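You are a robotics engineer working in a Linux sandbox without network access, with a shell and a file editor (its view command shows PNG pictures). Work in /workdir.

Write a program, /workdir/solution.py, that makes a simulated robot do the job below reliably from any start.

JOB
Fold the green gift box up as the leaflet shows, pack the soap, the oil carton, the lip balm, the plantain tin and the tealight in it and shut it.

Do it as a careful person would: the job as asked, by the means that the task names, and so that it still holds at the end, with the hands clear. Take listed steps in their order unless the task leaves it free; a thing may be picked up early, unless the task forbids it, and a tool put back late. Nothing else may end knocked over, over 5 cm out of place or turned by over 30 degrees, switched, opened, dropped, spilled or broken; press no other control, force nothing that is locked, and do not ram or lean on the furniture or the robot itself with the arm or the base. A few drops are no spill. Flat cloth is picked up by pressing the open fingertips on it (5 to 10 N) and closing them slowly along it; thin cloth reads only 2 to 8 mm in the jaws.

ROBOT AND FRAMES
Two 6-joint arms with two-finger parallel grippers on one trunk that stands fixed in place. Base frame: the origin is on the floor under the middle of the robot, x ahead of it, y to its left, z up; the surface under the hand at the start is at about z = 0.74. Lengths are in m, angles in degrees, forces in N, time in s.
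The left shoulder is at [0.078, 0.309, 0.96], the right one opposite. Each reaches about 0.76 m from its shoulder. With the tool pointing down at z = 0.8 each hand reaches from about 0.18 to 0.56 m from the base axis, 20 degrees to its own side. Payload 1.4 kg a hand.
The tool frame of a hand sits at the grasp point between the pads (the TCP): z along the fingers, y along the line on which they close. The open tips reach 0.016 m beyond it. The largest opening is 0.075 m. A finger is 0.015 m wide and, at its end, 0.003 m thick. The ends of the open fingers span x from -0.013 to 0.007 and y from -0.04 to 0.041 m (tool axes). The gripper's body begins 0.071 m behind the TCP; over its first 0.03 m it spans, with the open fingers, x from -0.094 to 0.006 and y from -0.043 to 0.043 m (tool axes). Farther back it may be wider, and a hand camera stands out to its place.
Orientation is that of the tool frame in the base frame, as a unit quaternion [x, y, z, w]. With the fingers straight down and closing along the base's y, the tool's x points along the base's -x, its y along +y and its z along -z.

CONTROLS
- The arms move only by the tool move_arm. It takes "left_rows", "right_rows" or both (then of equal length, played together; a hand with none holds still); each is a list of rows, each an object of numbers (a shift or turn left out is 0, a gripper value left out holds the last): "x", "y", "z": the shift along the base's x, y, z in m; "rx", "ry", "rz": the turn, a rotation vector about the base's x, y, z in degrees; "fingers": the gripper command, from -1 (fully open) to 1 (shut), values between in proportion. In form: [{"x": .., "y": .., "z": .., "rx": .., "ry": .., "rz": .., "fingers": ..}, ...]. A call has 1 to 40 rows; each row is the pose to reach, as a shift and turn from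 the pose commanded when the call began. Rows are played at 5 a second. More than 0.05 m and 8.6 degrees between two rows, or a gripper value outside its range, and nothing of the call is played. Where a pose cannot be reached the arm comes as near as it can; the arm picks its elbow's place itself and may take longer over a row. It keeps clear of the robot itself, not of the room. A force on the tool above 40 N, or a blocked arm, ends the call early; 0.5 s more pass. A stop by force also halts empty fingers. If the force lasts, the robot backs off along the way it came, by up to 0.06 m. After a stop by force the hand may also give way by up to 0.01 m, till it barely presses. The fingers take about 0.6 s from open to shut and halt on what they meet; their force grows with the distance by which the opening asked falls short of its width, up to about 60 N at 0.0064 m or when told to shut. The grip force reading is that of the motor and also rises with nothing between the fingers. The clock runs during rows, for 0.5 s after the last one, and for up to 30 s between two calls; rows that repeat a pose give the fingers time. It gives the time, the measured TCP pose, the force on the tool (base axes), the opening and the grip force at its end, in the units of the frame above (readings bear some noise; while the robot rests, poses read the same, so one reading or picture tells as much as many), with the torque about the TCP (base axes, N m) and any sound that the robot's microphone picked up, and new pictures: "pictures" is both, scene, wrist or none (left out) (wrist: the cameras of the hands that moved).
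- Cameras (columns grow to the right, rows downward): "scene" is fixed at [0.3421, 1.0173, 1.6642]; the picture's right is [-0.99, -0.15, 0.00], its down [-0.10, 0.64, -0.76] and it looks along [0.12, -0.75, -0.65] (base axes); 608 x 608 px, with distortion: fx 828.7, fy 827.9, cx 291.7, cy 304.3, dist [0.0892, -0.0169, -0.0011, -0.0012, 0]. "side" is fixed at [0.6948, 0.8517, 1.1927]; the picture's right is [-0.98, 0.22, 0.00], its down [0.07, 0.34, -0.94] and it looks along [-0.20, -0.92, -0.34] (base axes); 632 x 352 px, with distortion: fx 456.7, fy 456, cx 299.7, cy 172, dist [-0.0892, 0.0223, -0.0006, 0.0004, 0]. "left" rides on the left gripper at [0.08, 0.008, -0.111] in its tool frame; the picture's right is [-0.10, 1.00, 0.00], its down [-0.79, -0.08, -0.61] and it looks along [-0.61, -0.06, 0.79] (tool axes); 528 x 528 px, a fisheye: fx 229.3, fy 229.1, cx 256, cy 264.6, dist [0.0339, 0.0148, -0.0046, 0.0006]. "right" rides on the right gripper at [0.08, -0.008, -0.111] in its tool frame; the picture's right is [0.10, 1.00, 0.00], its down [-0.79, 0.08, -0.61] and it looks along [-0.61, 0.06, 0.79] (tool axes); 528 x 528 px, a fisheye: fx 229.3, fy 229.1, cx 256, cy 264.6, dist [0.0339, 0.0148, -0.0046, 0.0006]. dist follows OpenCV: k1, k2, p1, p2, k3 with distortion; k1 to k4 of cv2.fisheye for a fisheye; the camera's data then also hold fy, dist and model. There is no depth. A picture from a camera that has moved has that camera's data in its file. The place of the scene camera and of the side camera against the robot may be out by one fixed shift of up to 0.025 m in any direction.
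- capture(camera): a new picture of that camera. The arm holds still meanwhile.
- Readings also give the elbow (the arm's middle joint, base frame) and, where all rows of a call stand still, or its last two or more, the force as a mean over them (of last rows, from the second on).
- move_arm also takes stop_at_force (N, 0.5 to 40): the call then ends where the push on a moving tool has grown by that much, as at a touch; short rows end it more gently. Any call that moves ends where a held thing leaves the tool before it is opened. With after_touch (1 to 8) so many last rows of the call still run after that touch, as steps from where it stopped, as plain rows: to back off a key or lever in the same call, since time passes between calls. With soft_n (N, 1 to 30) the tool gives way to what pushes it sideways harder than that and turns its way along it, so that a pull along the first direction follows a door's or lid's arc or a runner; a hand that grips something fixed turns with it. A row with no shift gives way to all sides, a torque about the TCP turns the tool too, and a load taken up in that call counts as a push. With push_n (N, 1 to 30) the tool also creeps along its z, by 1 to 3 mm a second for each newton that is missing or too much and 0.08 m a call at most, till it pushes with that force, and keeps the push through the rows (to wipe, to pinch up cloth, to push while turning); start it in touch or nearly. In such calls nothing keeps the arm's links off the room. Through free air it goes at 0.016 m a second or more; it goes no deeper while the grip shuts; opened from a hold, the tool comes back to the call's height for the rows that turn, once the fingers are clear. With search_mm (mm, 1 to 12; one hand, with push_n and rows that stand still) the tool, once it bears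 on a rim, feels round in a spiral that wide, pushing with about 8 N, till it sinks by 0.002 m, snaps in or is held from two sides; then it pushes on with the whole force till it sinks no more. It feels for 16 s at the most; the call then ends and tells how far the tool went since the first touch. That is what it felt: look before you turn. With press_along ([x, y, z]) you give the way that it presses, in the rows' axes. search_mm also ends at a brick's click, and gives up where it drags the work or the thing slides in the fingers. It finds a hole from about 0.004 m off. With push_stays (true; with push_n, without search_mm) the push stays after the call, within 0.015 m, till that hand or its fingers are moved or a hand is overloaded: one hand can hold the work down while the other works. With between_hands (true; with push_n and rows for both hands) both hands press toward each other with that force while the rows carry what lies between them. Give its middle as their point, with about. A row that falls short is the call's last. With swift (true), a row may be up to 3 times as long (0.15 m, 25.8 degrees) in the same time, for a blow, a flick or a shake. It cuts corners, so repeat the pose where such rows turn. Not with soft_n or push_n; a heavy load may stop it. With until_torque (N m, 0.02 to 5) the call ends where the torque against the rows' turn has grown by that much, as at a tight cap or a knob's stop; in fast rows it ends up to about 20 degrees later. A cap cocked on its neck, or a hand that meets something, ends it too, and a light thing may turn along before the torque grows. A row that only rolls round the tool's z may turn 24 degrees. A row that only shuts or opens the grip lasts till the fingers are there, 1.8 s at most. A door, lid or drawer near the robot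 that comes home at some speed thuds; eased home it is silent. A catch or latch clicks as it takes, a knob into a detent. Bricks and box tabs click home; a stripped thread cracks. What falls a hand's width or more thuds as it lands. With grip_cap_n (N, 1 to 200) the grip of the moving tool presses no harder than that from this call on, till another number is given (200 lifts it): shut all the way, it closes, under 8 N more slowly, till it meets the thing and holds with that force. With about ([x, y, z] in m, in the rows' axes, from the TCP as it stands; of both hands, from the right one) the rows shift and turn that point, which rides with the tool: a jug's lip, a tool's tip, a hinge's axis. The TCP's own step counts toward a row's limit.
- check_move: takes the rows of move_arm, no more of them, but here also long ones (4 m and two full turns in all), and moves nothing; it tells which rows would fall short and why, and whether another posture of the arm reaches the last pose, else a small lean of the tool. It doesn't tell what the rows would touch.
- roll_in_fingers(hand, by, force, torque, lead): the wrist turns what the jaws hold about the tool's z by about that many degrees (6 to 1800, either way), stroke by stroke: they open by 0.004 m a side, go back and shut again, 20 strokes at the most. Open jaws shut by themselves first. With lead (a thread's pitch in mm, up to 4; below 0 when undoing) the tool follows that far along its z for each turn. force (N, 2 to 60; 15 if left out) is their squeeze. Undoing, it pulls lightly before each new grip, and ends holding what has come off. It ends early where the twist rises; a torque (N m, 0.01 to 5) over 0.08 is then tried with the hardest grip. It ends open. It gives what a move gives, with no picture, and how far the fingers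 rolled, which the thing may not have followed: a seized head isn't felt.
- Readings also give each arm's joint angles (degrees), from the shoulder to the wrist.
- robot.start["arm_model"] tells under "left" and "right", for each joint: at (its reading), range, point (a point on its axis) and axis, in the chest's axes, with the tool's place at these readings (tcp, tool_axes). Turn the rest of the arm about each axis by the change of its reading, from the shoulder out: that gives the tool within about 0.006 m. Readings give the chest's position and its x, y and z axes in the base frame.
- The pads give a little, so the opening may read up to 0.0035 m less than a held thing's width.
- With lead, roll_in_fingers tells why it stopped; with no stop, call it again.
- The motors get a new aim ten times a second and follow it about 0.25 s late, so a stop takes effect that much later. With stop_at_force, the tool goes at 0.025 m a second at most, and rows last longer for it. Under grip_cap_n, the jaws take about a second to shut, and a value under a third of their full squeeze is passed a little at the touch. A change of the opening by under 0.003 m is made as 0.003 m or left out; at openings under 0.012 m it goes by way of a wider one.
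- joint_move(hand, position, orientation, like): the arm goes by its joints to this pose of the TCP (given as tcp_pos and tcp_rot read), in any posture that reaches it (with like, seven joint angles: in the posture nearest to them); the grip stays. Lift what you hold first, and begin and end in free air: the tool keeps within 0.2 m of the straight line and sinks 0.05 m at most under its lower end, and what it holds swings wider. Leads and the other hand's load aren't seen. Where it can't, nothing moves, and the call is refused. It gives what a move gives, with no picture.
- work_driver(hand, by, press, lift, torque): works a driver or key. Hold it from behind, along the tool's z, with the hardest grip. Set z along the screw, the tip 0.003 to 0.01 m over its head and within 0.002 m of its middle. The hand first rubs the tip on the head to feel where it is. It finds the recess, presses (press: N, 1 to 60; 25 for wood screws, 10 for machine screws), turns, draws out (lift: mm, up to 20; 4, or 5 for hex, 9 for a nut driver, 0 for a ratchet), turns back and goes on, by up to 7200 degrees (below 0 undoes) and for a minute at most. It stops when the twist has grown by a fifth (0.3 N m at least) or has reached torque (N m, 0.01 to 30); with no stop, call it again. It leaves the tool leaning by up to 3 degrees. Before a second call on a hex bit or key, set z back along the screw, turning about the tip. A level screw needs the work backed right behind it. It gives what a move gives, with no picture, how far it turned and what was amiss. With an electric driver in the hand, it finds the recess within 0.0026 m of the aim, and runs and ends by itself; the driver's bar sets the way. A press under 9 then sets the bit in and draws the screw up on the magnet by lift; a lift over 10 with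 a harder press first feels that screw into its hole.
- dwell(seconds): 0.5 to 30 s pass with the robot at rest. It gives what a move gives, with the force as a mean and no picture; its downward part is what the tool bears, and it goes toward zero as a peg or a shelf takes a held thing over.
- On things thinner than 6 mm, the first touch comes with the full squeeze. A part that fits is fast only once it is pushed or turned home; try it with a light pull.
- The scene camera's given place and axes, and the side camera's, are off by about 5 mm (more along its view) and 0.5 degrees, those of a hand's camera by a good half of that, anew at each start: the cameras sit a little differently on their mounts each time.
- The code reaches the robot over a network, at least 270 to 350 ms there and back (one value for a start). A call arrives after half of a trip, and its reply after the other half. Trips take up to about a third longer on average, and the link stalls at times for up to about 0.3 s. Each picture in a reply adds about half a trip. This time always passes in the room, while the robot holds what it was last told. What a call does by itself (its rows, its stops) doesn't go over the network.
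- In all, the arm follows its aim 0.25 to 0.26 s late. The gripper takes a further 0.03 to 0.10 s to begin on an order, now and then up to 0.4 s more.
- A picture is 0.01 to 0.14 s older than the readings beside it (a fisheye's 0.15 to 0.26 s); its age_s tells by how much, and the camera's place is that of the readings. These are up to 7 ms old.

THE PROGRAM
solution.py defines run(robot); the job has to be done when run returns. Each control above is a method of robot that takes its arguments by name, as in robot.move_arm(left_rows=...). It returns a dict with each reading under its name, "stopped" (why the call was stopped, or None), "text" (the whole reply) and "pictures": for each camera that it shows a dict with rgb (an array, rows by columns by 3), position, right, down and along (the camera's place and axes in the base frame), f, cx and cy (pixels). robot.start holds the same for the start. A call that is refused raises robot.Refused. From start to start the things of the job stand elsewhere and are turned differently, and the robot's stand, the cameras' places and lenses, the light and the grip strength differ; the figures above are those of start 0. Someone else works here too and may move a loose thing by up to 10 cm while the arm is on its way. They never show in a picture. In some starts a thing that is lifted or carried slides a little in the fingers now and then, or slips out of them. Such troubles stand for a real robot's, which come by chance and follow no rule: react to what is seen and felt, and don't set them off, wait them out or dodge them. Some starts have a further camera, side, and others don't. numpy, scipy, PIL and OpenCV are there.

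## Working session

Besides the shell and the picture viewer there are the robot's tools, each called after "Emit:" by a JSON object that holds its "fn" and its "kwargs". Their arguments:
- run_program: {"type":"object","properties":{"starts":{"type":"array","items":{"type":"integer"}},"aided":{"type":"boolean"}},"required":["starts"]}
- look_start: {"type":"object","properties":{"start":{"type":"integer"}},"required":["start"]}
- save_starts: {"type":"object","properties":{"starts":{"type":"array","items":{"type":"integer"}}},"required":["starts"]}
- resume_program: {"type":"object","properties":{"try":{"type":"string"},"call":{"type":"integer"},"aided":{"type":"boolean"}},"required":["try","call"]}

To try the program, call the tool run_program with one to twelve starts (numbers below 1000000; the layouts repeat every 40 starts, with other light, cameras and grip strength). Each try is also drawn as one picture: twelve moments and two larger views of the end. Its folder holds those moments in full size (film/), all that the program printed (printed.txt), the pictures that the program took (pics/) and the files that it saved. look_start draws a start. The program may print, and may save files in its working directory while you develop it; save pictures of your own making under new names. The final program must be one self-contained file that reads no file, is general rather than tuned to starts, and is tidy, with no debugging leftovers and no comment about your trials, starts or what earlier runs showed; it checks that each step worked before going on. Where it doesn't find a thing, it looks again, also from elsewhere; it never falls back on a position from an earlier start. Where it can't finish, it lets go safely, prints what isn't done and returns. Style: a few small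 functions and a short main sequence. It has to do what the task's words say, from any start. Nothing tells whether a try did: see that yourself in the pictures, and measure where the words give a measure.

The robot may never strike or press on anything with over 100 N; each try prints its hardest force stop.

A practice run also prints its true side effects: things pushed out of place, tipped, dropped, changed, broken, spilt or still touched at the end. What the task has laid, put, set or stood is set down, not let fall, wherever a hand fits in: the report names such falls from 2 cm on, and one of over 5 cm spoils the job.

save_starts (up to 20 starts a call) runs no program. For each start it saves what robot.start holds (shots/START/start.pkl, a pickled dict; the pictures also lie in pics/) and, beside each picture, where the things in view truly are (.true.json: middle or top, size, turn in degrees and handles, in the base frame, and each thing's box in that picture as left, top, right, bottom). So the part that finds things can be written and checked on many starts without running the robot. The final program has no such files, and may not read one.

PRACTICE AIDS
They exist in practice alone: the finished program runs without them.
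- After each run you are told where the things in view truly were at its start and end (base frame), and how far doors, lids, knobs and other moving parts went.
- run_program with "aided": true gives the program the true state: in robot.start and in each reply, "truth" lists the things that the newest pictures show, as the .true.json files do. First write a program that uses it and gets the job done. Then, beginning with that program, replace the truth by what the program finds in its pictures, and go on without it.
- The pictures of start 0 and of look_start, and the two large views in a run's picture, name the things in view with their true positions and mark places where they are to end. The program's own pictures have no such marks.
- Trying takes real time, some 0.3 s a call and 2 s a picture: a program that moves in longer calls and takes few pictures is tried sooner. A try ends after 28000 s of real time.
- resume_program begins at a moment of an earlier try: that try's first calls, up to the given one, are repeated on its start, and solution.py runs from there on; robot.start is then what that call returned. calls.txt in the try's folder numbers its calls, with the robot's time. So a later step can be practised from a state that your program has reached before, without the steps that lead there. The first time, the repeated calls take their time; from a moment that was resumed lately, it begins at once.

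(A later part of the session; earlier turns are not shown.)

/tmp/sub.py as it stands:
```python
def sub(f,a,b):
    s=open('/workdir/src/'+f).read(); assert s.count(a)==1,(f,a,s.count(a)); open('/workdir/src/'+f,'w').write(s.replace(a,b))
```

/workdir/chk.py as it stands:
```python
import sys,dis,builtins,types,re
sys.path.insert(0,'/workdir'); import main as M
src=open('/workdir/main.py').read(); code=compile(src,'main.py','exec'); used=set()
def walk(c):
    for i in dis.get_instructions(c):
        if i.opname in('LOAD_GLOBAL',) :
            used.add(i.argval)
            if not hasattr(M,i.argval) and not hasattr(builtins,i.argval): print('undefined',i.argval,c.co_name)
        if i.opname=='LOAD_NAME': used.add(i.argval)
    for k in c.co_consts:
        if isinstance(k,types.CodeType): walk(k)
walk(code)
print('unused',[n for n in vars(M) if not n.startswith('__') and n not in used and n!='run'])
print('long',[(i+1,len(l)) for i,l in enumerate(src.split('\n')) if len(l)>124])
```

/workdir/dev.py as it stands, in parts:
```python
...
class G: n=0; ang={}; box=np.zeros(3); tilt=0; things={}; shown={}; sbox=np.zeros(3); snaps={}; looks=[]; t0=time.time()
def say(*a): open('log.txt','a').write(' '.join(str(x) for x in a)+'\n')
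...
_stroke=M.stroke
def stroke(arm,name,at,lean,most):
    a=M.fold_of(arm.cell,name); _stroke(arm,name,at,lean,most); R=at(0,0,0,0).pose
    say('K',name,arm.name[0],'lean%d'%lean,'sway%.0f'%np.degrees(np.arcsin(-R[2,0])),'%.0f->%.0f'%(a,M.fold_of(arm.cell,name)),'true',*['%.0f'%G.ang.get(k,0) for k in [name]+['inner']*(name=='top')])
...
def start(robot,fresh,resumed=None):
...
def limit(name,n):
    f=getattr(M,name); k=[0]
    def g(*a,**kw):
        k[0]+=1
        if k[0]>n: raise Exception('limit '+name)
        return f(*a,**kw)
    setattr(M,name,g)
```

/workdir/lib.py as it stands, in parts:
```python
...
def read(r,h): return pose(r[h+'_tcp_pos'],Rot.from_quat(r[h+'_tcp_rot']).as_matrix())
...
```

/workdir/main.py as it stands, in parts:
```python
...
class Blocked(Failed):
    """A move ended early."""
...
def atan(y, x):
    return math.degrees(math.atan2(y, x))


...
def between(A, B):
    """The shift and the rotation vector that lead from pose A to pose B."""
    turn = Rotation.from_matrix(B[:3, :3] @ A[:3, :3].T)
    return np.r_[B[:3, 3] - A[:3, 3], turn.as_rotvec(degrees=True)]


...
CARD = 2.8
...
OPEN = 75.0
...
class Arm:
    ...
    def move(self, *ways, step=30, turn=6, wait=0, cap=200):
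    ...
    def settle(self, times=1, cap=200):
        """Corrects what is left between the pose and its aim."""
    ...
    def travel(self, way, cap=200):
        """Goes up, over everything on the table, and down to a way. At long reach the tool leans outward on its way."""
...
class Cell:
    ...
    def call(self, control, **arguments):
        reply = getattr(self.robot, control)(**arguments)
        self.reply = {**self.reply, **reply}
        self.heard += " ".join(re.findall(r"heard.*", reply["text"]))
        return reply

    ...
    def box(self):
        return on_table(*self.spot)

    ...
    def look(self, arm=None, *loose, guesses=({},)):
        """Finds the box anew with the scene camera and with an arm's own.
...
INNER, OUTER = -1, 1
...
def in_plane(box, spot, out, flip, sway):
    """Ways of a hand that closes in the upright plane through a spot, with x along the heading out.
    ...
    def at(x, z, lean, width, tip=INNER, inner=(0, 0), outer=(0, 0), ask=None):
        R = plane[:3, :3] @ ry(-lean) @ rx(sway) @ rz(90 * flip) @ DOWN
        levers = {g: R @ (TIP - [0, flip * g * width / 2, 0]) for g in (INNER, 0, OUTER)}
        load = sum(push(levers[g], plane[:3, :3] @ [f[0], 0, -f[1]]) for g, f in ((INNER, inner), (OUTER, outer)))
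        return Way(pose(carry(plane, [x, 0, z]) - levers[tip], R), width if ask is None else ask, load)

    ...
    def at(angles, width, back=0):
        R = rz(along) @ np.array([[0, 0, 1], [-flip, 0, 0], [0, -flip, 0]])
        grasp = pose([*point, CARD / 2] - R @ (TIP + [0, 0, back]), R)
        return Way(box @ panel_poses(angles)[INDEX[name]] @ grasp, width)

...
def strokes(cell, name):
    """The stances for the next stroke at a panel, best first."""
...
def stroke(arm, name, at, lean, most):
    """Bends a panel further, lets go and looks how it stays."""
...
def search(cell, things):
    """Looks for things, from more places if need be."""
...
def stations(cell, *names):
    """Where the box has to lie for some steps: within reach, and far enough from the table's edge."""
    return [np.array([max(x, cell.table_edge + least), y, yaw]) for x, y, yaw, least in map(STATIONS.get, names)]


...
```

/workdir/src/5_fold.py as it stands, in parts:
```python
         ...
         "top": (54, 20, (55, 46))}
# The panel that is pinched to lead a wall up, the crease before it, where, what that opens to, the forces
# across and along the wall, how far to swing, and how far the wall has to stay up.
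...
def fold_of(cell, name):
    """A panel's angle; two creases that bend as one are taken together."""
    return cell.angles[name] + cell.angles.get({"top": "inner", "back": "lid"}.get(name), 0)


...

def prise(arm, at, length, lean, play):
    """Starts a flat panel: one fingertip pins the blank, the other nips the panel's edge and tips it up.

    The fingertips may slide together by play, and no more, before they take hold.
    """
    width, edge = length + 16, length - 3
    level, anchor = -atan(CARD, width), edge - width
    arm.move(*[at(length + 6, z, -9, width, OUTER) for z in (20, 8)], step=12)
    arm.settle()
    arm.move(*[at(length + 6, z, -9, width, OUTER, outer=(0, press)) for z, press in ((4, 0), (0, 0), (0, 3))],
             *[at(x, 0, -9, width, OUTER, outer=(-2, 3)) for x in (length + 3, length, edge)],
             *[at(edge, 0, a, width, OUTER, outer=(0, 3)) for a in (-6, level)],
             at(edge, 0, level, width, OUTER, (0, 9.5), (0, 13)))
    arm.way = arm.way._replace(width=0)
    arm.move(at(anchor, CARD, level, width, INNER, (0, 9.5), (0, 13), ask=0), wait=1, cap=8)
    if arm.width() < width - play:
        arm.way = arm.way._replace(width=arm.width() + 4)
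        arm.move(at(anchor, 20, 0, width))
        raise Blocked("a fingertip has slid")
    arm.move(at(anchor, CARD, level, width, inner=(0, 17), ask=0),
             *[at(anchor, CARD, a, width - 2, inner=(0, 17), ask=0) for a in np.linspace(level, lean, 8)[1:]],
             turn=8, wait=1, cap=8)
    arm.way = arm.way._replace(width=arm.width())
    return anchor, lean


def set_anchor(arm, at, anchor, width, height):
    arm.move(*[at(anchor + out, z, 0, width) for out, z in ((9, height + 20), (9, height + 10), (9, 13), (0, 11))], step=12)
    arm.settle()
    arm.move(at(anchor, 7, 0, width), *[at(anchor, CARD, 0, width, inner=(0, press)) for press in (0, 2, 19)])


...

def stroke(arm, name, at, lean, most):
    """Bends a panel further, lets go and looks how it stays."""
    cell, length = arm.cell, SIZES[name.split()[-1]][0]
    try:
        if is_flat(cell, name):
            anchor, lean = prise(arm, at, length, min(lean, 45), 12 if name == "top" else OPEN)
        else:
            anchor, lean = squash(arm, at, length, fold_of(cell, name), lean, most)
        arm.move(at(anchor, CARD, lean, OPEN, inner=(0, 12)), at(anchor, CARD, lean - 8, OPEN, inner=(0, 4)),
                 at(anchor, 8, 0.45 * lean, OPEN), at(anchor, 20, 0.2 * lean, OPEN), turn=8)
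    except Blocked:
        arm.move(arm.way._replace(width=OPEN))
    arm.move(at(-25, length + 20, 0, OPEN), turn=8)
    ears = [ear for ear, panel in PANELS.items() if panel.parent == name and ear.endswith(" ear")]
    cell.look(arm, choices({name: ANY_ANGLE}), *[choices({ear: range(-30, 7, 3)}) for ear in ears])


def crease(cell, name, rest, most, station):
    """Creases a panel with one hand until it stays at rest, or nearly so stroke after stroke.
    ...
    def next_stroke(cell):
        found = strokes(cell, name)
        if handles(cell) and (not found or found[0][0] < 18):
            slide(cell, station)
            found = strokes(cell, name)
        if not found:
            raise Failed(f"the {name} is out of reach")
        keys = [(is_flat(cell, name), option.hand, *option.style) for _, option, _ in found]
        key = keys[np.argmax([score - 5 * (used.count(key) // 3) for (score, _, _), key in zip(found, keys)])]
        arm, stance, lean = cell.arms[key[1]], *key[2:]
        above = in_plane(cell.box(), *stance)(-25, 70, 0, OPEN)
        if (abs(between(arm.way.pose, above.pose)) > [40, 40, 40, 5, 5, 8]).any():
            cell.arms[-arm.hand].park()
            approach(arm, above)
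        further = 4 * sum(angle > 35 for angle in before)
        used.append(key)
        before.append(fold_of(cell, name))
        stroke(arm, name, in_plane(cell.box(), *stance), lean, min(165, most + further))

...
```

```bash
cd /workdir && cat > /tmp/lk.py <<'EOF'
import glob,re
for f in sorted(glob.glob('runs/08[79]_*/log.txt')+glob.glob('runs/09[128]_*/log.txt')):
    L=open(f).read().split('\n'); st={}; att=[]; cur=None
    for l in L:
        if l.startswith(('m','L','S')):
            for k,v in re.findall(r' (\w+)=(-?\d+)',l): st[k]=int(v)
        if l.startswith('L') and 'approach<lock_front' in l: cur=dict(e=0,f=0,z=0,click=0,s=(st.get('ns'),st.get('fs')),t0=st.get('top'),st=0); att.append(cur)
        elif l.startswith('L') and 'lock_front<' in l: cur['end']=(st.get('front'),st.get('top'),st.get('inner')); cur=None
        elif cur is not None and l.startswith('m'):
            cur['e']=max(cur['e'],st['nfe'],st['ffe']); cur['f']=max(cur['f'],st.get('front',0)); cur['click']|='click' in l
            if 'guide' in l: cur['z']=min(cur['z'],int(re.search(r'e\(\S+ \S+ (\S+)\)',l).group(1)))
            cur['st']+='STOP' in l
    if att: print(f[5:-8].replace('start',''),' | '.join('e%d f%d z%d t%d %s%s'%(a['e'],a['f'],a['z'],a['t0'],'ok' if a['click'] else 'NO'+str(a.get('end')),'*'*a['st']) for a in att))
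EOF
python3 /tmp/lk.py; grep -n "def guide" -A32 src/3_arms.py
```

```text
087_17 e102 f91 z-18 t56 ok
087_28 e105 f92 z-41 t52 ok
087_30 e100 f90 z-17 t54 ok*
087_36 e100 f91 z-13 t57 NO(52, 70, 38)* | e96 f91 z-6 t70 ok
087_9 e112 f91 z-45 t58 ok
089_17 e100 f90 z-21 t54 NO(53, 62, 49)*** | e102 f90 z-6 t62 ok
089_23 e99 f89 z-18 t54 NO(52, 66, 45)* | e96 f90 z-3 t66 ok*
089_41 e101 f90 z-17 t56 ok*
089_50 e111 f91 z-39 t52 ok*
089_60 e100 f90 z-21 t55 ok**
089_62 e102 f91 z-25 t51 ok*
089_65 e108 f92 z-31 t56 ok
089_69 e107 f91 z-33 t57 ok*
089_72 e105 f91 z-24 t53 ok**
089_79 e105 f91 z-38 t54 ok*
089_9 e102 f91 z-12 t56 NO(52, 64, 48)* | e98 f91 z-4 t64 ok**
091_23 e99 f91 z-16 t54 ok*
091_42 e105 f92 z-38 t56 ok*
091_44 e110 f92 z-44 t53 NO(52, 66, 36)* | e110 f89 z-4 t66 ok*
091_47 e102 f92 z-21 t53 ok**
091_51 e106 f92 z-46 t54 ok
091_54 e98 f91 z-14 t50 ok***
091_55 e93 f90 z-5 t-1 NO(52, 30, 72)***** | e93 f91 z-6 t30 NO(52, 32, 72)*** | e95 f91 z-9 t32 NO(52, 32, 72)*** | e94 f91 z-9 t32 NO(52, 32, 72)*
091_58 e100 f91 z-18 t52 ok*
091_74 e98 f91 z-11 t53 NO(52, 64, 50)** | e93 f90 z-5 t64 ok**
091_75 e110 f92 z-45 t56 NO(52, 70, 30) | e107 f91 z-5 t70 NO(53, 67, 43) | e99 f90 z-4 t67 NO(89, 70, 108)* | e89 f89 z-3 t70 ok
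091_78 e107 f92 z-43 t53 ok
092_40 e105 f91 z-34 t52 ok
092_43 e104 f92 z-34 t56 ok
092_46 e104 f92 z-39 t58 ok
092_48 e108 f92 z-44 t62 ok
092_53 e114 f93 z-54 t51 NO(53, 66, 9) | e103 f92 z-33 t66 ok
092_56 e106 f90 z-25 t54 ok*
092_59 e98 f91 z-18 t54 ok*
092_61 e106 f92 z-41 t52 ok
092_66 e107 f92 z-40 t56 ok
092_67 e102 f91 z-20 t53 ok**
092_71 e103 f90 z-20 t53 NO(90, 71, 109)** | e91 f90 z-3 t71 ok
092_77 e102 f91 z-15 t52 ok*
098_107 e102 f90 z-13 t55 NO(53, 65, 50)* | e93 f89 z-6 t65 ok*
098_40 e102 f92 z-36 t54 ok
098_49 e107 f92 z-50 t56 NO(53, 52, 61) | e94 f90 z-3 t52 NO(90, 70, 108)** | e92 f90 z-3 t70 NO(90, 70, 110)* | e90 f90 z-4 t70 NO(90, 70, 110)
098_52 e105 f92 z-42 t53 ok*
098_57 e104 f90 z-18 t54 ok**
098_63 e99 f91 z-17 t55 ok*
098_67 e104 f89 z-12 t54 ok*
098_68 e104 f91 z-33 t53 ok
098_70 e102 f91 z-21 t50 ok*
098_80 e102 f91 z-18 t56 ok**
83:    def guide(self, *ways, extra=(0, 0, 0), cap=200, limit=np.inf):
84-        """Goes through the ways one by one, adding what the fingertips lag behind. Returns that extra."""
85-        for way in ways:
86-            self.move(way._replace(pose=pose(extra) @ way.pose), step=10, wait=1, cap=cap)
87-            if np.linalg.norm(self.miss(way.pose)) > limit:
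88-                raise Blocked("the hand is held up")
89-            extra = extra + 0.5 * self.miss(way.pose)
90-            extra *= min(1, 20 / np.linalg.norm(extra))
91-        return extra
92-
93-    def row(self, T, width):
94-        six = between(self.sent, T) / [1000, 1000, 1000, 1, 1, 1]
95-        fingers = np.clip(1 - 2 * width / OPEN, -1, 1)
96-        return dict(zip(("x", "y", "z", "rx", "ry", "rz", "fingers"), map(float, (*six, fingers))))
97-
98-    def meets_body(self, way):
99-        """Whether the robot would keep off a way as too near itself."""
100-        path = np.linspace(self.joints(), self.joints_at(pose([-8, 0, 0]) @ way.pose), 12)[1:]
101-        rows = [self.row(tool_at(self.hand, q), OPEN) for q in path]
102-        return "body" in self.cell.call("check_move", **{self.name + "_rows": rows})["text"]
103-
104-    def play(self, aims, cap=200):
105-        """Sends aims as rows. After a stop because card slid out of the fingers they go on, each time further ahead."""
106-        again = 2
107-        while aims:
108-            starts = [self.sent] + [T for T, _ in aims]
109-            aims = [(T, width) for start, (end, width) in zip(starts, aims) for T in line(start, end, 48, 8.3)]
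110-            rows = [self.row(*aim) for aim in aims[:40]]
111-            reply = self.cell.call("move_arm", **{self.name + "_rows": rows}, grip_cap_n=cap, pictures="none")
112-            self.sent, done = aims[len(rows) - 1][0], len(rows)
113-            short = [float(m) for m in re.findall(r"short by ([\d.]+) m", reply["text"])]
114-            self.adrift |= bool(short)
115-            if reply["stopped"] or max(short, default=0) > 0.025:
```

```bash
cd /workdir && cat > /tmp/tp.py <<'EOF'
import glob,re,sys
f=sys.argv[1]
L=open(f).read().split('\n'); pr=[]; st={}; out=[]
for l in L:
    if l.startswith(('m','L','S')):
        for k,v in re.findall(r' (\w+)=(-?\d+)',l): st[k]=int(v)
    if l.startswith('m') and 'move<prise' in l: pr.append((l,st.get('top',0)+st.get('inner',0)))
    if l.startswith('K'):
        if l.startswith('K top') and len(pr)>=4:
            a,b=pr[-2][0],pr[-1][0]
            g=lambda s,p: re.search(p,s).group(1)
            out.append('%s%s%s u%s z%s w%s g%s>w%s:%s'%(l.split()[2],l.split()[3][4:],'/'+l.split()[4][4:],g(a,r'\((\S+) '),g(a,r'\(\S+ \S+ (\S+)\)'),g(a,r' w(\d+)'),g(a,r' g(\d+)'),g(b,r' w(\d+)'),'+'.join(l.split('true')[1].split())))
        pr=[]
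for i in range(0,len(out),4): print(' | '.join(out[i:i+4]))
EOF
python3 /tmp/tp.py runs/098_start57/log.txt; grep -n "heard" src/*.py
```

```text
l55/10 u-25 z-1 w64 g6>w42:1+-0 | l55/20 u-4 z-1 w66 g10>w42:1+-0 | l55/20 u-6 z-1 w62 g7>w38:1+-0 | l55/20 u-4 z-2 w61 g6>w33:1+-0
l55/20 u16 z-1 w56 g7>w68:1+0 | l55/20 u14 z-2 w64 g12>w39:1+-0 | l55/20 u17 z-1 w63 g8>w32:1+-0 | l55/20 u-24 z-1 w63 g6>w33:0+-0
l55/20 u-24 z-3 w61 g6>w44:1+-0 | l55/20 u-24 z-0 w62 g12>w34:0+-0 | r55/20 u-4 z-0 w67 g10>w39:1+-0 | r55/20 u-7 z-1 w65 g11>w37:1+-0
r55/20 u-4 z0 w64 g9>w40:1+-0 | r55/20 u-24 z1 w67 g10>w37:0+-0 | r55/20 u-24 z2 w67 g6>w36:0+0 | l55/20 u-4 z-2 w64 g6>w22:1+-0
l55/20 u-5 z-2 w61 g6>w41:1+-0 | l55/20 u-6 z-2 w62 g6>w40:1+-0 | r55/20 u-4 z-0 w66 g11>w40:0+-0 | r55/20 u-5 z0 w66 g10>w38:1+-0
r55/20 u-5 z-0 w66 g10>w36:1+-0 | l55/10 u-24 z-1 w65 g8>w41:1+-0 | l55/10 u-24 z-1 w62 g6>w34:1+-0 | l55/20 u16 z-1 w61 g6>w33:1+-0
l55/20 u15 z-3 w62 g7>w34:1+-0 | l55/20 u15 z-1 w61 g6>w33:1+-0 | l55/30 u-3 z2 w67 g9>w44:1+-0 | l55/30 u-2 z2 w54 g6>w70:1+0
l55/30 u-2 z1 w66 g11>w42:1+-0 | r55/30 u-4 z1 w65 g8>w27:1+-0 | r55/30 u-6 z0 w66 g6>w38:1+-0 | r55/30 u-5 z-0 w66 g12>w37:1+-0
l55/20 u-25 z-3 w64 g7>w38:0+-0 | r55/20 u-25 z-1 w67 g11>w43:1+-0 | r55/20 u-27 z-0 w66 g11>w35:1+-0 | l55/10 u-5 z-0 w63 g7>w33:1+-0
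l55/10 u-4 z-2 w61 g12>w41:1+-0 | l55/10 u-4 z-2 w62 g6>w36:1+-0 | l55/20 u-23 z0 w65 g6>w30:1+-0 | r55/20 u-24 z1 w66 g12>w37:1+-0
l55/20 u-24 z-0 w62 g6>w31:1+-0 | l55/30 u17 z-3 w65 g7>w38:1+-0 | l55/30 u17 z-3 w62 g6>w33:1+-1 | l55/30 u-22 z2 w64 g9>w34:0+0
l55/30 u-20 z2 w64 g8>w40:0+-0 | r55/30 u16 z1 w66 g10>w35:1+-0 | r55/30 u14 z0 w68 g10>w41:1+-0 | r55/30 u12 z-1 w67 g9>w40:1+-0
l55/10 u-24 z-2 w64 g7>w40:1+-0 | l55/10 u-26 z-2 w62 g7>w35:1+-0 | l55/10 u-25 z-2 w64 g8>w34:1+-0 | r55/30 u-26 z0 w66 g8>w38:1+-0
r55/30 u-26 z0 w66 g10>w42:1+-0 | l55/10 u16 z-2 w64 g6>w34:0+-0 | l46/10 u-24 z-2 w66 g6>w44:0+-0 | l55/10 u17 z-1 w63 g9>w38:0+-0
l55/10 u17 z-2 w62 g6>w36:0+-0 | l46/10 u-26 z-2 w62 g9>w37:1+-0 | l46/10 u-24 z-1 w63 g5>w41:1+-1 | r55/30 u-25 z0 w68 g11>w37:1+-0
l46/20 u-3 z-2 w64 g9>w35:1+-1 | l46/20 u-5 z-3 w64 g9>w40:1+-1 | l46/20 u-3 z-1 w63 g5>w36:1+-1 | l46/20 u-23 z-2 w63 g6>w33:1+-1
l46/20 u-25 z-3 w61 g6>w33:1+-1 | l46/20 u-25 z-1 w65 g8>w40:1+-1 | l55/10 u-4 z-2 w64 g9>w41:1+-1 | l55/10 u-3 z-2 w61 g6>w37:1+-0
l55/10 u-5 z-2 w61 g12>w37:1+-1 | l55/20 u-2 z-1 w66 g7>w41:1+-1 | l55/20 u-4 z-2 w61 g8>w26:1+-1 | l55/10 u-25 z-1 w63 g12>w40:1+-1
l55/10 u-26 z-2 w64 g7>w41:1+-1 | l55/10 u-22 z-2 w61 g6>w37:1+-0 | l46/20 u16 z-1 w64 g10>w38:1+-1 | l55/20 u-26 z-3 w60 g9>w33:1+-1
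l55/20 u-25 z-3 w61 g10>w34:1+-1 | l55/20 u-25 z-2 w61 g6>w40:1+-1 | l46/20 u15 z-1 w63 g12>w42:1+-1 | l46/20 u16 z-1 w62 g9>w34:1+-1
l55/30 u-3 z-3 w66 g5>w34:1+-1 | l55/30 u-3 z-3 w64 g10>w32:1+-1 | l55/30 u-5 z-3 w62 g6>w25:1+-1 | r55/30 u-5 z1 w66 g10>w24:1+-0
r55/30 u-5 z1 w65 g10>w30:1+-1 | l55/30 u16 z-3 w65 g6>w38:2+-0 | l55/30 u17 z-4 w62 g11>w36:10+-1 | r55/30 u-7 z-1 w67 g8>w48:18+-0
src/3_arms.py:191:        self.robot, self.reply, self.heard = robot, robot.start, ""
src/3_arms.py:203:        self.heard += " ".join(re.findall(r"heard.*", reply["text"]))
src/5_fold.py:319:    start, cell.heard = cell.angles["front"], ""
src/5_fold.py:334:    if "click" in cell.heard:
```

```bash
cd /workdir && cat exp.py; for r in 093 094 095; do grep -h '^V' runs/${r}_start59/log.txt | cut -c1-210 | head -16; echo; done
```

```text
import dev, main as M, numpy as np
from main import *
def prise2(arm, at, length, lean, cap=8, cap0=8, slow=False, tilt=0, ff=0, N=17, split=(9.5,13), extra=16, n=8, tag=''):
    width, edge = length + extra, length - 3
    level, anchor = -atan(CARD, width)+tilt, edge - width
    arm.move(*[at(length + 6, z, -9, width, OUTER) for z in (20, 8)], step=12)
    arm.settle()
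    arm.move(*[at(length + 6, z, -9, width, OUTER, outer=(0, press)) for z, press in ((4, 0), (0, 0), (0, 3))],
             *[at(x, 0, -9, width, OUTER, outer=(-2, 3)) for x in (length + 3, length, edge)],
             *[at(edge, 0, a, width, OUTER, outer=(0, 3)) for a in (-6, level)],
             at(edge, 0, level, width, OUTER, (0, split[0]), (0, split[1])))
    arm.way = arm.way._replace(width=0)
    arm.move(at(anchor, CARD, level, width, INNER, (0, split[0]), (0, split[1]), ask=0), wait=1, cap=cap0)
    out=['sq w%.0f'%arm.width()]
    ways=[at(anchor, CARD, level, width, inner=(0, N), outer=(-ff,0), ask=0)]+[at(anchor, CARD, a, width - 2, inner=(0, N), outer=(-ff,0), ask=0) for a in np.linspace(level, lean, n)[1:]]
    def rec(): out.append('%.0f+%.0f w%.0f g%.0f'%(dev.G.ang['top'],dev.G.ang['inner'],arm.width(),arm.cell.reply[arm.name+'_gripper_force']))
    if slow:
        for w in ways: arm.move(w,turn=8,cap=cap); rec()
    else:
        arm.move(*ways, turn=8.2, wait=1, cap=cap); rec()
    arm.way = arm.way._replace(width=arm.width())
    dev.say('V',tag,*[o+' |' for o in out])
    return anchor, lean
def trial(c,variants,name='top'):
    for v in variants:
        v=dict(v); tag=str(v); pick=v.pop('pick',None)
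        found=strokes(c,name); opt=found[0][1]
        if pick: opt=next(o for _,o,_ in found if pick(o))
        arm=c.arms[opt.hand]; stance,lean=opt.style
        above = in_plane(c.box(), *stance)(-25, 70, 0, OPEN)
        arm.travel(above) if (abs(between(arm.way.pose, above.pose)) > [40, 40, 40, 5, 5, 8]).any() else None
        c.look(arm)
        M.prise=lambda arm,at,length,lean,play: prise2(arm,at,length,lean,tag=tag,**v)
        M.stroke(arm,name,in_plane(c.box(),*stance),lean,140)
        if dev.G.ang['top']+dev.G.ang['inner']>3.5: break
V {'slow': True} sq w65 | 1+0 w65 g12 | 5+4 w65 g10 | 10+9 w64 g7 | 0+-0 w53 g0 | 0+-0 w30 g0 | 0+-0 w6 g0 | 0+-0 w0 g33 | 0+-0 w0 g34 |
V {'slow': True, 'tilt': -2} sq w65 | 1+-0 w65 g6 | 4+4 w62 g8 | 9+8 w61 g6 | 13+12 w58 g6 | 1+-0 w45 g0 | 1+-0 w24 g0 | 1+-0 w0 g20 | 1+-0 w0 g24 |
V {'slow': True, 'split': (7, 15)} sq w67 | 1+-0 w67 g10 | 5+4 w67 g8 | 10+8 w66 g5 | 0+-0 w46 g0 | 0+-0 w24 g0 | 0+-0 w0 g10 | 0+-0 w0 g11 | 0+-0 w0 g11 |
V {'slow': True, 'N': 12} sq w65 | 1+-0 w65 g11 | 5+4 w64 g9 | 10+8 w64 g6 | 0+-0 w59 g0 | 0+-0 w39 g0 | 0+-0 w11 g0 | 0+-0 w0 g14 | 0+-0 w0 g14 |
V {'slow': True, 'cap': 12} sq w64 | 1+-0 w64 g9 | 5+4 w63 g13 | 9+8 w62 g8 | 1+-1 w50 g0 | 1+-1 w30 g0 | 1+-1 w14 g0 | 1+-1 w0 g25 | 1+-1 w0 g25 |
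V {'slow': True, 'cap': 12, 'ff': 4} sq w58 | 2+0 w58 g11 | 5+4 w58 g10 | 9+8 w57 g7 | 13+11 w52 g4 | 14+15 w49 g9 | 15+21 w48 g9 | 0+7 w26 g0 | 0+7 w1 g0 |

V {'slow': True, 'extra': 10} sq w60 | 1+0 w60 g11 | 4+4 w60 g9 | 9+8 w60 g8 | 13+12 w59 g5 | 0+-0 w44 g0 | 0+-0 w23 g0 | 0+-0 w0 g33 | 0+-0 w0 g33 |
V {'extra': 10} sq w58 | 0+-0 w31 g0 |
V {'slow': True, 'extra': 7} sq w54 | 1+-0 w54 g11 | 4+4 w54 g10 | 8+8 w54 g9 | 12+11 w54 g6 | 16+14 w53 g4 | 1+-1 w37 g0 | 1+-1 w20 g0 | 1+-1 w0 g40 |
V {'extra': 7} sq w56 | 3+-2 w37 g0 |

V {'tilt': -2} sq w67 | 1+-0 w34 g0 |
V {'tilt': -4} sq w58 | 1+-0 w18 g0 |
V {'slow': True, 'ff': 3} sq w64 | 1+-0 w64 g11 | 5+4 w64 g10 | 10+8 w64 g8 | 1+-1 w58 g0 | 1+-1 w41 g0 | 1+-1 w20 g0 | 1+-1 w0 g30 | 1+-1 w0 g30 |
V {'ff': 3} sq w64 | 1+-1 w37 g0 |
```

```bash
cd /workdir && cat > exp.py <<'EOF'
import dev, main as M, numpy as np
from main import *
def prise2(arm, at, length, lean, stages=(), tilt=0, split=(9.5,13), extra=16, tag='', cap0=8):
    width, edge = length + extra, length - 3
    level, anchor = -atan(CARD, width)+tilt, edge - width
    arm.move(*[at(length + 6, z, -9, width, OUTER) for z in (20, 8)], step=12)
    arm.settle()
    arm.move(*[at(length + 6, z, -9, width, OUTER, outer=(0, press)) for z, press in ((4, 0), (0, 0), (0, 3))],
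             *[at(x, 0, -9, width, OUTER, outer=(-2, 3)) for x in (length + 3, length, edge)],
             *[at(edge, 0, a, width, OUTER, outer=(0, 3)) for a in (-6, level)],
             at(edge, 0, level, width, OUTER, (0, split[0]), (0, split[1])))
    arm.way = arm.way._replace(width=0)
    arm.move(at(anchor, CARD, level, width, INNER, (0, split[0]), (0, split[1]), ask=0), wait=1, cap=cap0)
    out=['sq w%.0f'%arm.width()]
    def rec(): out.append('%.0f+%.0f w%.0f g%.0f'%(dev.G.ang['top'],dev.G.ang['inner'],arm.width(),arm.cell.reply[arm.name+'_gripper_force']))
    last=level
    try:
        for a,N,cap,wait in stages:
            n=max(1,int(np.ceil(abs(a-last)/7)))
            arm.move(*[at(anchor, CARD, x, width - 2, inner=(0, N), ask=0) for x in np.linspace(last,a,n+1)[(last!=level):]],turn=8.2,wait=min(wait,5),cap=cap); last=a
            if wait>5: arm.cell.call('dwell',seconds=wait)
            rec()
            if arm.width()<56: break
    finally: dev.say('V',tag,*[o+' |' for o in out])
    arm.way = arm.way._replace(width=arm.width())
    return anchor, last
def trial(c,variants,name='top'):
    for tag,v in variants:
        found=strokes(c,name); opt=found[0][1]
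        arm=c.arms[opt.hand]; stance,lean=opt.style
        above = in_plane(c.box(), *stance)(-25, 70, 0, OPEN)
        arm.travel(above) if (abs(between(arm.way.pose, above.pose)) > [40, 40, 40, 5, 5, 8]).any() else None
        c.look(arm) if tag==variants[0][0] else None
        M.prise=lambda arm,at,length,lean,play: prise2(arm,at,length,lean,tag=tag,**v)
        M.stroke(arm,name,in_plane(c.box(),*stance),lean,140)
        if dev.G.ang['top']+dev.G.ang['inner']>3.5: break
EOF
cat > /tmp/variants <<'EOF'
[[('dwell',dict(stages=[(11,17,8,0),(11,17,8,20)])),
  ('fine',dict(stages=[(8,17,8,3),(11,17,8,3),(14,17,8,3),(17,17,8,3),(20,17,8,3),(23,17,8,3),(26,17,8,3),(29,17,8,3)])),
  ('staged',dict(stages=[(11,17,8,0),(11,23,12,3),(15,23,12,0),(15,23,14,3),(19,23,14,0),(19,23,15,3),(23,23,15,0),(27,23,16,3),(31,23,16,3)])),
  ('staged2',dict(stages=[(11,17,8,0),(11,23,13,3),(32,23,16,1)])),
  ('hard',dict(stages=[(0,25,14,3),(32,25,14,1)])),
  ('harder',dict(stages=[(11,27,8,0),(11,27,18,3),(32,27,18,1)])),
]]
EOF
echo 0 > /tmp/cnt; cat > solution.py <<'EOF'
import sys,os; sys.path.insert(0,'/workdir')
import dev, main as M, numpy as np, exp
def go(c): exp.trial(c,eval(open('/tmp/variants').read())[0])
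def run(robot): dev.start(robot,M.run,go)
EOF
```

```text
(no output)
```

Emit:
{"fn": "resume_program", "kwargs": {"try": "092_start59", "call": 269, "aided": true}}

```text
start 59: the program ran to its end; ended at 778 s after 50 calls; force stops 0; side effects: none; picture: runs/099_start59/film.png
truly, at the start (base frame, m): green gift box middle [0.448, 0.008, 0.741], turned 174.0 degrees; soap middle [0.419, 0.361, 0.75], turned 78.0 degrees; green gift box inside top [0.447, 0.006, 0.743], turned 174.0 degrees; oil carton middle [0.391, -0.406, 0.751], turned 43.0 degrees; lip balm middle [0.388, -0.326, 0.751], turned 67.0 degrees; plantain tin middle [0.344, 0.28, 0.749], turned 114.0 degrees; tealight middle [0.504, 0.292, 0.748], turned -33.0 degrees; green gift box right front ear middle [0.332, 0.113, 0.741], turned to -0.0 degrees (shut 90.0, open 0.0); green gift box right side middle [0.322, 0.021, 0.741], turned to 0.0 degrees (shut 90.0, open 0.0); green gift box right lid wing middle [0.315, -0.16, 0.741], turned to 0.0 degrees (shut 90.0, open 0.0); green gift box right back ear middle [0.313, -0.07, 0.741], turned to 0.0 degrees (shut 90.0, open 0.0); green gift box wall top middle [0.46, 0.126, 0.741], turned to -0.0 degrees (shut 90.0, open 0.0); green gift box front wall middle [0.457, 0.098, 0.741], turned to -0.0 degrees (shut 90.0, open 0.0); green gift box inner wall middle [0.463, 0.153, 0.741], turned to -0.0 degrees (shut 90.0, open 0.0); green gift box lid middle [0.43, -0.169, 0.741], turned to -0.0 degrees (shut 90.0, open 0.0); green gift box back wall middle [0.438, -0.083, 0.741], turned to -0.0 degrees (shut 90.0, open 0.0)
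truly, at the end (base frame, m): green gift box middle [0.366, 0.003, 0.742], turned 179.0 degrees; soap middle [0.419, 0.361, 0.75], turned 78.0 degrees; green gift box inside top [0.366, 0.001, 0.743], turned 179.0 degrees; oil carton middle [0.391, -0.406, 0.751], turned 43.0 degrees; lip balm middle [0.438, -0.345, 0.751], turned 68.0 degrees; plantain tin middle [0.344, 0.28, 0.749], turned 114.0 degrees; tealight middle [0.504, 0.292, 0.748], turned -33.0 degrees; green gift box inner wall middle [0.368, 0.149, 0.744], turned to -1.4 degrees (shut 90.0, open 0.0); green gift box wall top middle [0.368, 0.122, 0.742], turned to 5.4 degrees (shut 90.0, open 0.0); green gift box front wall middle [0.367, 0.094, 0.742], turned to -0.1 degrees (shut 90.0, open 0.0); green gift box right front ear middle [0.292, 0.071, 0.769], turned to 82.0 degrees (shut 90.0, open 0.0); green gift box left front ear middle [0.442, 0.07, 0.769], turned to 81.4 degrees (shut 90.0, open 0.0); green gift box right side middle [0.262, 0.004, 0.766], turned to 83.5 degrees (shut 90.0, open 0.0); green gift box left side middle [0.47, 0.002, 0.766], turned to 84.9 degrees (shut 90.0, open 0.0); green gift box right back ear middle [0.289, -0.063, 0.769], turned to 82.3 degrees (shut 90.0, open 0.0); green gift box left back ear middle [0.442, -0.065, 0.768], turned to 81.5 degrees (shut 90.0, open 0.0)
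truly, parts that move: green gift box right front ear turns from 90 (shut) to 0 (open) degrees: -0 at the start, -0 to 82.4 on the way, 82 at the end; green gift box right side turns from 90 (shut) to 0 (open) degrees: 0 at the start, 0 to 83.5 on the way, 83.5 at the end; green gift box right lid wing turns from 90 (shut) to 0 (open) degrees: 0 at the start, 0 to 0 on the way, 0 at the end; green gift box right back ear turns from 90 (shut) to 0 (open) degrees: 0 at the start, 0 to 82.7 on the way, 82.3 at the end; green gift box wall top turns from 90 (shut) to 0 (open) degrees: -0 at the start, -0.4 to 11.4 on the way, 5.4 at the end; green gift box front wall turns from 90 (shut) to 0 (open) degrees: -0 at the start, -0.2 to -0 on the way, -0.1 at the end; green gift box inner wall turns from 90 (shut) to 0 (open) degrees: -0 at the start, -1.4 to 10.4 on the way, -1.4 at the end; green gift box lid turns from 90 (shut) to 0 (open) degrees: -0 at the start, -0 to -0 on the way, -0 at the end
```

```bash
cd /workdir; grep -E '^V|^K|^X' runs/099_start59/log.txt | cut -c1-250
```

```text
V dwell sq w64 | 9+9 w61 g7 | 10+9 w61 g6 |
K top l lean55 sway10 -0->-0 true 1 -0
V fine sq w64 | 8+7 w64 g8 | 9+8 w64 g6 | 11+10 w63 g5 | 0+-0 w46 g0 |
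K top l lean55 sway10 -0->-0 true 1 -0
V staged sq w64 | 1+-0 w52 g0 |
K top l lean55 sway10 -0->0 true 1 -0
V staged2 sq w65 | 9+8 w64 g7 | 10+9 w63 g10 | 5+-1 w41 g0 |
K top l lean55 sway10 0->3 true 5 -1
```

```bash
cd /workdir && cat > /tmp/variants <<'EOF'
[[('p1',dict(stages=[(11,17,8,0),(11,22,14,3),(45,24,14,1)]))]*3,
 [('p2',dict(stages=[(8,17,8,0),(12,22,14,4),(45,24,14,1)]))]*3,
 [('p3',dict(stages=[(12,22,13,4),(45,24,13,1)]))]*3,
]
EOF
echo 0 > /tmp/cnt; cat > solution.py <<'EOF'
import sys,os; sys.path.insert(0,'/workdir')
import dev, main as M, numpy as np, exp
def go(c):
    k=int(open('/tmp/cnt').read()); open('/tmp/cnt','w').write(str(k+1))
    exp.trial(c,eval(open('/tmp/variants').read())[k])
def run(robot): dev.start(robot,M.run,go)
EOF
```

```text
(no output)
```

Emit:
{"fn": "resume_program", "kwargs": {"try": "092_start59", "call": 269, "aided": true}}

```text
start 59: the program ran to its end; ended at 740 s after 44 calls; force stops 0; side effects: none; picture: runs/100_start59/film.png
truly, at the start (base frame, m): green gift box middle [0.448, 0.008, 0.741], turned 174.0 degrees; soap middle [0.419, 0.361, 0.75], turned 78.0 degrees; green gift box inside top [0.447, 0.006, 0.743], turned 174.0 degrees; oil carton middle [0.391, -0.406, 0.751], turned 43.0 degrees; lip balm middle [0.388, -0.326, 0.751], turned 67.0 degrees; plantain tin middle [0.344, 0.28, 0.749], turned 114.0 degrees; tealight middle [0.504, 0.292, 0.748], turned -33.0 degrees; green gift box right front ear middle [0.332, 0.113, 0.741], turned to -0.0 degrees (shut 90.0, open 0.0); green gift box right side middle [0.322, 0.021, 0.741], turned to 0.0 degrees (shut 90.0, open 0.0); green gift box right lid wing middle [0.315, -0.16, 0.741], turned to 0.0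 degrees (shut 90.0, open 0.0); green gift box right back ear middle [0.313, -0.07, 0.741], turned to 0.0 degrees (shut 90.0, open 0.0); green gift box wall top middle [0.46, 0.126, 0.741], turned to -0.0 degrees (shut 90.0, open 0.0); green gift box front wall middle [0.457, 0.098, 0.741], turned to -0.0 degrees (shut 90.0, open 0.0); green gift box inner wall middle [0.463, 0.153, 0.741], turned to -0.0 degrees (shut 90.0, open 0.0); green gift box lid middle [0.43, -0.169, 0.741], turned to -0.0 degrees (shut 90.0, open 0.0); green gift box back wall middle [0.438, -0.083, 0.741], turned to -0.0 degrees (shut 90.0, open 0.0)
truly, at the end (base frame, m): green gift box middle [0.367, -0.013, 0.742], turned 180.0 degrees; soap middle [0.419, 0.361, 0.75], turned 78.0 degrees; green gift box inside top [0.367, -0.014, 0.743], turned 180.0 degrees; oil carton middle [0.391, -0.406, 0.751], turned 43.0 degrees; lip balm middle [0.438, -0.345, 0.751], turned 68.0 degrees; plantain tin middle [0.344, 0.28, 0.749], turned 114.0 degrees; tealight middle [0.504, 0.292, 0.748], turned -33.0 degrees; green gift box inner wall middle [0.368, 0.133, 0.748], turned to 0.4 degrees (shut 90.0, open 0.0); green gift box wall top middle [0.368, 0.107, 0.742], turned to 12.7 degrees (shut 90.0, open 0.0); green gift box front wall middle [0.367, 0.079, 0.742], turned to -0.1 degrees (shut 90.0, open 0.0); green gift box right front ear middle [0.292, 0.055, 0.769], turned to 82.2 degrees (shut 90.0, open 0.0); green gift box left front ear middle [0.442, 0.055, 0.769], turned to 81.6 degrees (shut 90.0, open 0.0); green gift box right side middle [0.263, -0.012, 0.766], turned to 83.5 degrees (shut 90.0, open 0.0); green gift box left side middle [0.471, -0.013, 0.766], turned to 85.0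 degrees (shut 90.0, open 0.0); green gift box right back ear middle [0.29, -0.079, 0.769], turned to 82.4 degrees (shut 90.0, open 0.0); green gift box left back ear middle [0.443, -0.08, 0.768], turned to 81.7 degrees (shut 90.0, open 0.0)
truly, parts that move: green gift box right front ear turns from 90 (shut) to 0 (open) degrees: -0 at the start, -0 to 82.4 on the way, 82.2 at the end; green gift box right side turns from 90 (shut) to 0 (open) degrees: 0 at the start, 0 to 83.5 on the way, 83.5 at the end; green gift box right lid wing turns from 90 (shut) to 0 (open) degrees: 0 at the start, 0 to 0 on the way, 0 at the end; green gift box right back ear turns from 90 (shut) to 0 (open) degrees: 0 at the start, 0 to 82.7 on the way, 82.4 at the end; green gift box wall top turns from 90 (shut) to 0 (open) degrees: -0 at the start, -0.4 to 12.7 on the way, 12.7 at the end; green gift box front wall turns from 90 (shut) to 0 (open) degrees: -0 at the start, -0.3 to -0 on the way, -0.1 at the end; green gift box inner wall turns from 90 (shut) to 0 (open) degrees: -0 at the start, -0.2 to 9.6 on the way, 0.4 at the end; green gift box lid turns from 90 (shut) to 0 (open) degrees: -0 at the start, -0 to -0 on the way, -0 at the end
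```

Emit:
{"fn": "resume_program", "kwargs": {"try": "092_start59", "call": 269, "aided": true}}

```text
start 59: the program ran to its end; ended at 736 s after 42 calls; force stops 0; side effects: none; picture: runs/101_start59/film.png
truly, at the start (base frame, m): green gift box middle [0.448, 0.008, 0.741], turned 174.0 degrees; soap middle [0.419, 0.361, 0.75], turned 78.0 degrees; green gift box inside top [0.447, 0.006, 0.743], turned 174.0 degrees; oil carton middle [0.391, -0.406, 0.751], turned 43.0 degrees; lip balm middle [0.388, -0.326, 0.751], turned 67.0 degrees; plantain tin middle [0.344, 0.28, 0.749], turned 114.0 degrees; tealight middle [0.504, 0.292, 0.748], turned -33.0 degrees; green gift box right front ear middle [0.332, 0.113, 0.741], turned to -0.0 degrees (shut 90.0, open 0.0); green gift box right side middle [0.322, 0.021, 0.741], turned to 0.0 degrees (shut 90.0, open 0.0); green gift box right lid wing middle [0.315, -0.16, 0.741], turned to 0.0 degrees (shut 90.0, open 0.0); green gift box right back ear middle [0.313, -0.07, 0.741], turned to 0.0 degrees (shut 90.0, open 0.0); green gift box wall top middle [0.46, 0.126, 0.741], turned to -0.0 degrees (shut 90.0, open 0.0); green gift box front wall middle [0.457, 0.098, 0.741], turned to -0.0 degrees (shut 90.0, open 0.0); green gift box inner wall middle [0.463, 0.153, 0.741], turned to -0.0 degrees (shut 90.0, open 0.0); green gift box lid middle [0.43, -0.169, 0.741], turned to -0.0 degrees (shut 90.0, open 0.0); green gift box back wall middle [0.438, -0.083, 0.741], turned to -0.0 degrees (shut 90.0, open 0.0)
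truly, at the end (base frame, m): green gift box middle [0.368, -0.014, 0.742], turned 180.0 degrees; soap middle [0.419, 0.361, 0.75], turned 78.0 degrees; green gift box inside top [0.368, -0.015, 0.743], turned 180.0 degrees; oil carton middle [0.391, -0.406, 0.751], turned 43.0 degrees; lip balm middle [0.438, -0.345, 0.751], turned 68.0 degrees; plantain tin middle [0.344, 0.28, 0.749], turned 114.0 degrees; tealight middle [0.504, 0.292, 0.748], turned -33.0 degrees; green gift box wall top middle [0.368, 0.105, 0.742], turned to 0.8 degrees (shut 90.0, open 0.0); green gift box inner wall middle [0.368, 0.133, 0.742], turned to -0.4 degrees (shut 90.0, open 0.0); green gift box front wall middle [0.368, 0.078, 0.742], turned to -0.2 degrees (shut 90.0, open 0.0); green gift box right front ear middle [0.293, 0.053, 0.769], turned to 82.2 degrees (shut 90.0, open 0.0); green gift box left front ear middle [0.443, 0.054, 0.769], turned to 81.6 degrees (shut 90.0, open 0.0); green gift box right side middle [0.264, -0.014, 0.766], turned to 83.5 degrees (shut 90.0, open 0.0); green gift box left side middle [0.472, -0.014, 0.766], turned to 85.0 degrees (shut 90.0, open 0.0); green gift box right back ear middle [0.291, -0.08, 0.769], turned to 82.5 degrees (shut 90.0, open 0.0); green gift box left back ear middle [0.444, -0.081, 0.768], turned to 81.8 degrees (shut 90.0, open 0.0)
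truly, parts that move: green gift box right front ear turns from 90 (shut) to 0 (open) degrees: -0 at the start, -0 to 82.4 on the way, 82.2 at the end; green gift box right side turns from 90 (shut) to 0 (open) degrees: 0 at the start, 0 to 83.5 on the way, 83.5 at the end; green gift box right lid wing turns from 90 (shut) to 0 (open) degrees: 0 at the start, 0 to 0 on the way, 0 at the end; green gift box right back ear turns from 90 (shut) to 0 (open) degrees: 0 at the start, 0 to 82.7 on the way, 82.5 at the end; green gift box wall top turns from 90 (shut) to 0 (open) degrees: -0 at the start, -0.4 to 10.1 on the way, 0.8 at the end; green gift box front wall turns from 90 (shut) to 0 (open) degrees: -0 at the start, -0.2 to -0 on the way, -0.2 at the end; green gift box inner wall turns from 90 (shut) to 0 (open) degrees: -0 at the start, -0.4 to 10.2 on the way, -0.4 at the end; green gift box lid turns from 90 (shut) to 0 (open) degrees: -0 at the start, -0 to -0 on the way, -0 at the end
```

```bash
cd /workdir; grep -hE '^V|^K|^X' runs/10[01]_start59/log.txt | cut -c1-250
```

```text
V p1 sq w66 | 10+9 w65 g7 | 10+9 w54 g8 |
K top l lean55 sway10 -0->2 true 1 -0
V p1 sq w66 | 9+8 w62 g7 | 8+9 w50 g8 |
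K top l lean55 sway10 2->2 true 1 -0
V p1 sq w67 | 10+9 w66 g3 | 10+10 w64 g8 | 13+0 w40 g0 |
K top l lean55 sway20 2->13 true 13 0
V p2 sq w65 | 7+7 w65 g8 | 10+10 w53 g8 |
K top l lean55 sway10 -0->-0 true 1 -0
V p2 sq w66 | 7+6 w65 g8 | 10+9 w52 g7 |
K top l lean55 sway10 -0->-0 true 1 -0
V p2 sq w64 | 7+6 w64 g4 | 8+10 w50 g15 |
K top l lean55 sway10 -0->-0 true 1 -0
```

```bash
cd /workdir && cat > /tmp/e3.py <<'EOF'
exec(open('/tmp/sub.py').read())
s=open('src/5_fold.py').read()
a=s.index('def prise('); b=s.index('def set_anchor(')
new='''def prise(arm, at, length, lean, play, firm):
    """Starts a flat panel: one fingertip pins the blank, the other nips the panel's edge and tips it up.

    The fingertips may slide together by play and no more. A firm stroke nips harder just before the crease yields.
    """
    width, edge = length + 16, length - 3
    level, anchor = -atan(CARD, width), edge - width
    arm.move(*[at(length + 6, z, -9, width, OUTER) for z in (20, 8)], step=12)
    arm.settle()
    arm.move(*[at(length + 6, z, -9, width, OUTER, outer=(0, press)) for z, press in ((4, 0), (0, 0), (0, 3))],
             *[at(x, 0, -9, width, OUTER, outer=(-2, 3)) for x in (length + 3, length, edge)],
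             *[at(edge, 0, a, width, OUTER, outer=(0, 3)) for a in (-6, level)],
             at(edge, 0, level, width, OUTER, (0, 9.5), (0, 13)))
    arm.way = arm.way._replace(width=0)
    arm.move(at(anchor, CARD, level, width, INNER, (0, 9.5), (0, 13), ask=0), wait=1, cap=8)
    stages = [(np.linspace(level, lean, 8), 17, 8, 1)]
    if firm:
        stages = [((level, 4, 11), 17, 8, 0), ((11,), 23, 12, 3), ((17, 23, 29, 35), 24, 12, 1)]
    for leans, press, cap, wait in stages:
        if arm.width() < width - play:
            arm.way = arm.way._replace(width=arm.width() + 4)
            arm.move(at(anchor, 20, 0, width))
            raise Blocked("a fingertip has slid")
        arm.move(*[at(anchor, CARD, a, width - 2 * (a > level), inner=(0, press), ask=0) for a in leans],
                 turn=8, wait=wait, cap=cap)
    arm.way = arm.way._replace(width=arm.width())
    return anchor, leans[-1]


'''
open('src/5_fold.py','w').write(s[:a]+new+s[b:])
sub('5_fold.py', "def stroke(arm, name, at, lean, most):","def stroke(arm, name, at, lean, most, firm):")
sub('5_fold.py', '12 if name == "top" else OPEN)','12 if name == "top" else OPEN, firm)')
sub('5_fold.py', '''        further = 4 * sum(angle > 35 for angle in before)
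''','''        further, firm = 4 * sum(angle > 35 for angle in before), len(used) >= GENTLE_STROKES and len(used) % 3 > 0
''')
sub('5_fold.py', "min(165, most + further))","min(165, most + further), firm)")
sub('5_fold.py', '''# The panel that is pinched''','''GENTLE_STROKES = 15  # after so many strokes at one panel, firm ones are tried too
# The panel that is pinched''')
s=open('dev.py').read()
s=s.replace("def stroke(arm,name,at,lean,most):\n    a=M.fold_of(arm.cell,name); _stroke(arm,name,at,lean,most);","def stroke(arm,name,at,lean,most,firm):\n    a=M.fold_of(arm.cell,name); _stroke(arm,name,at,lean,most,firm);")
open('dev.py','w').write(s)
EOF
python3 /tmp/e3.py && python3 build.py && python3 chk.py; cat > solution.py <<'EOF'
import sys; sys.path.insert(0,'/workdir')
import dev, main as M, numpy as np
def go(c):
    M.GENTLE_STROKES=0
    dev.limit('stroke',12)
    M.crease(c,'top',64,140,M.stations(c,'ears')[0])
def run(robot): dev.start(robot,M.run,go)
EOF
sed -n 1,82p src/3_arms.py
```

```text
unused []
long [(698, 126), (774, 125), (1254, 126), (1333, 128), (1585, 126), (1626, 126)]
# ---------------------------------------------------------------- moving

OPEN = 75.0
FRICTION = np.array([0.45, 1.3, 0.9, 0.65, 0.55, 0.7])  # how far each joint trails its aim
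STIFFNESS = np.radians([80, 80, 80, 30, 10, 10]) * 1000  # N mm a degree

# A true pose of the tool, the opening to ask for, and the force and moment to put on the work.
Way = namedtuple("Way", "pose width load", defaults=[np.zeros(6)])


def push(lever, force):
    return np.r_[force, np.cross(lever, force)]


def lifted(way, height):
    return way._replace(pose=pose([0, 0, height]) @ way.pose)


def backed(way, distance):
    return way._replace(pose=way.pose @ pose([0, 0, -distance]))


class Arm:
    """One arm, moved so as to make up for its soft joints and its false readings."""

    def __init__(self, cell, hand):
        self.cell, self.hand, self.name = cell, hand, NAME[hand]
        self.sent = self.reading()
        self.way = Way(self.sent, OPEN)
        self.error, self.shift, self.lead, self.adrift = np.zeros(6), np.eye(4), np.zeros(6), False
        picture = Picture(cell.reply["pictures"][self.name])
        self.mount = camera_mount(picture, np.linalg.inv(self.sent) @ picture.pose, self.width())

    def reading(self):
        position, turn = (self.cell.reply[f"{self.name}_tcp_{what}"] for what in ("pos", "rot"))
        return pose(1000 * np.array(position), Rotation.from_quat(turn).as_matrix())

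    def width(self):
        return 1000 * self.cell.reply[self.name + "_width"]

    def joints(self):
        return joints_for(self.hand, self.reading())[0]

    def where(self):
        return self.shift @ tool_at(self.hand, self.joints() + self.error)

    def joints_at(self, T):
        """What the joints read when the tool is truly at T."""
        return joints_for(self.hand, np.linalg.inv(self.shift) @ T)[0] - self.error

    def miss(self, T):
        """What the fingertips lack to be where pose T has them."""
        return carry(T, TIP) - carry(self.where(), TIP)

    def move(self, *ways, step=30, turn=6, wait=0, cap=200):
        rows, before = [], self.joints_at(self.way.pose)
        for way in ways:
            last = self.way
            least = 1 + max(np.linalg.norm((way.load - last.load)[:3]) / 4, abs(way.width - last.width) / 30)
            poses = line(last.pose, way.pose, step, turn, least)
            for k, T in enumerate(poses, 1):
                share, q = k / len(poses), self.joints_at(T)
                self.lead, before = np.clip(self.lead + 6 * (q - before), -FRICTION, FRICTION), q
                give = torques(self.hand, q, last.load + share * (way.load - last.load)) / STIFFNESS
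                aim = np.clip(q + give + self.lead, LOWEST + 4, HIGHEST - 4)
                rows.append((tool_at(self.hand, aim), last.width + share * (way.width - last.width)))
            self.way = way
        self.play(rows + rows[-1:] * wait, cap)

    def settle(self, times=1, cap=200):
        """Corrects what is left between the pose and its aim."""
        for _ in range(times):
            if np.linalg.norm(self.miss(self.way.pose)) > 1.2:
                q = self.joints()
                short = self.joints_at(self.way.pose) - q
                ahead = joints_for(self.hand, self.sent)[0] - q
                further = short + np.sign(short) * np.maximum(0.9 * FRICTION, ahead * np.sign(short))
                ahead = np.where(abs(short) > 0.08, further, ahead)
                self.lead = np.clip(ahead - short, -FRICTION, FRICTION)
                aim = np.clip(q + ahead, LOWEST + 4, HIGHEST - 4)
                self.play([(tool_at(self.hand, aim), self.way.width)] * 2, cap)
```

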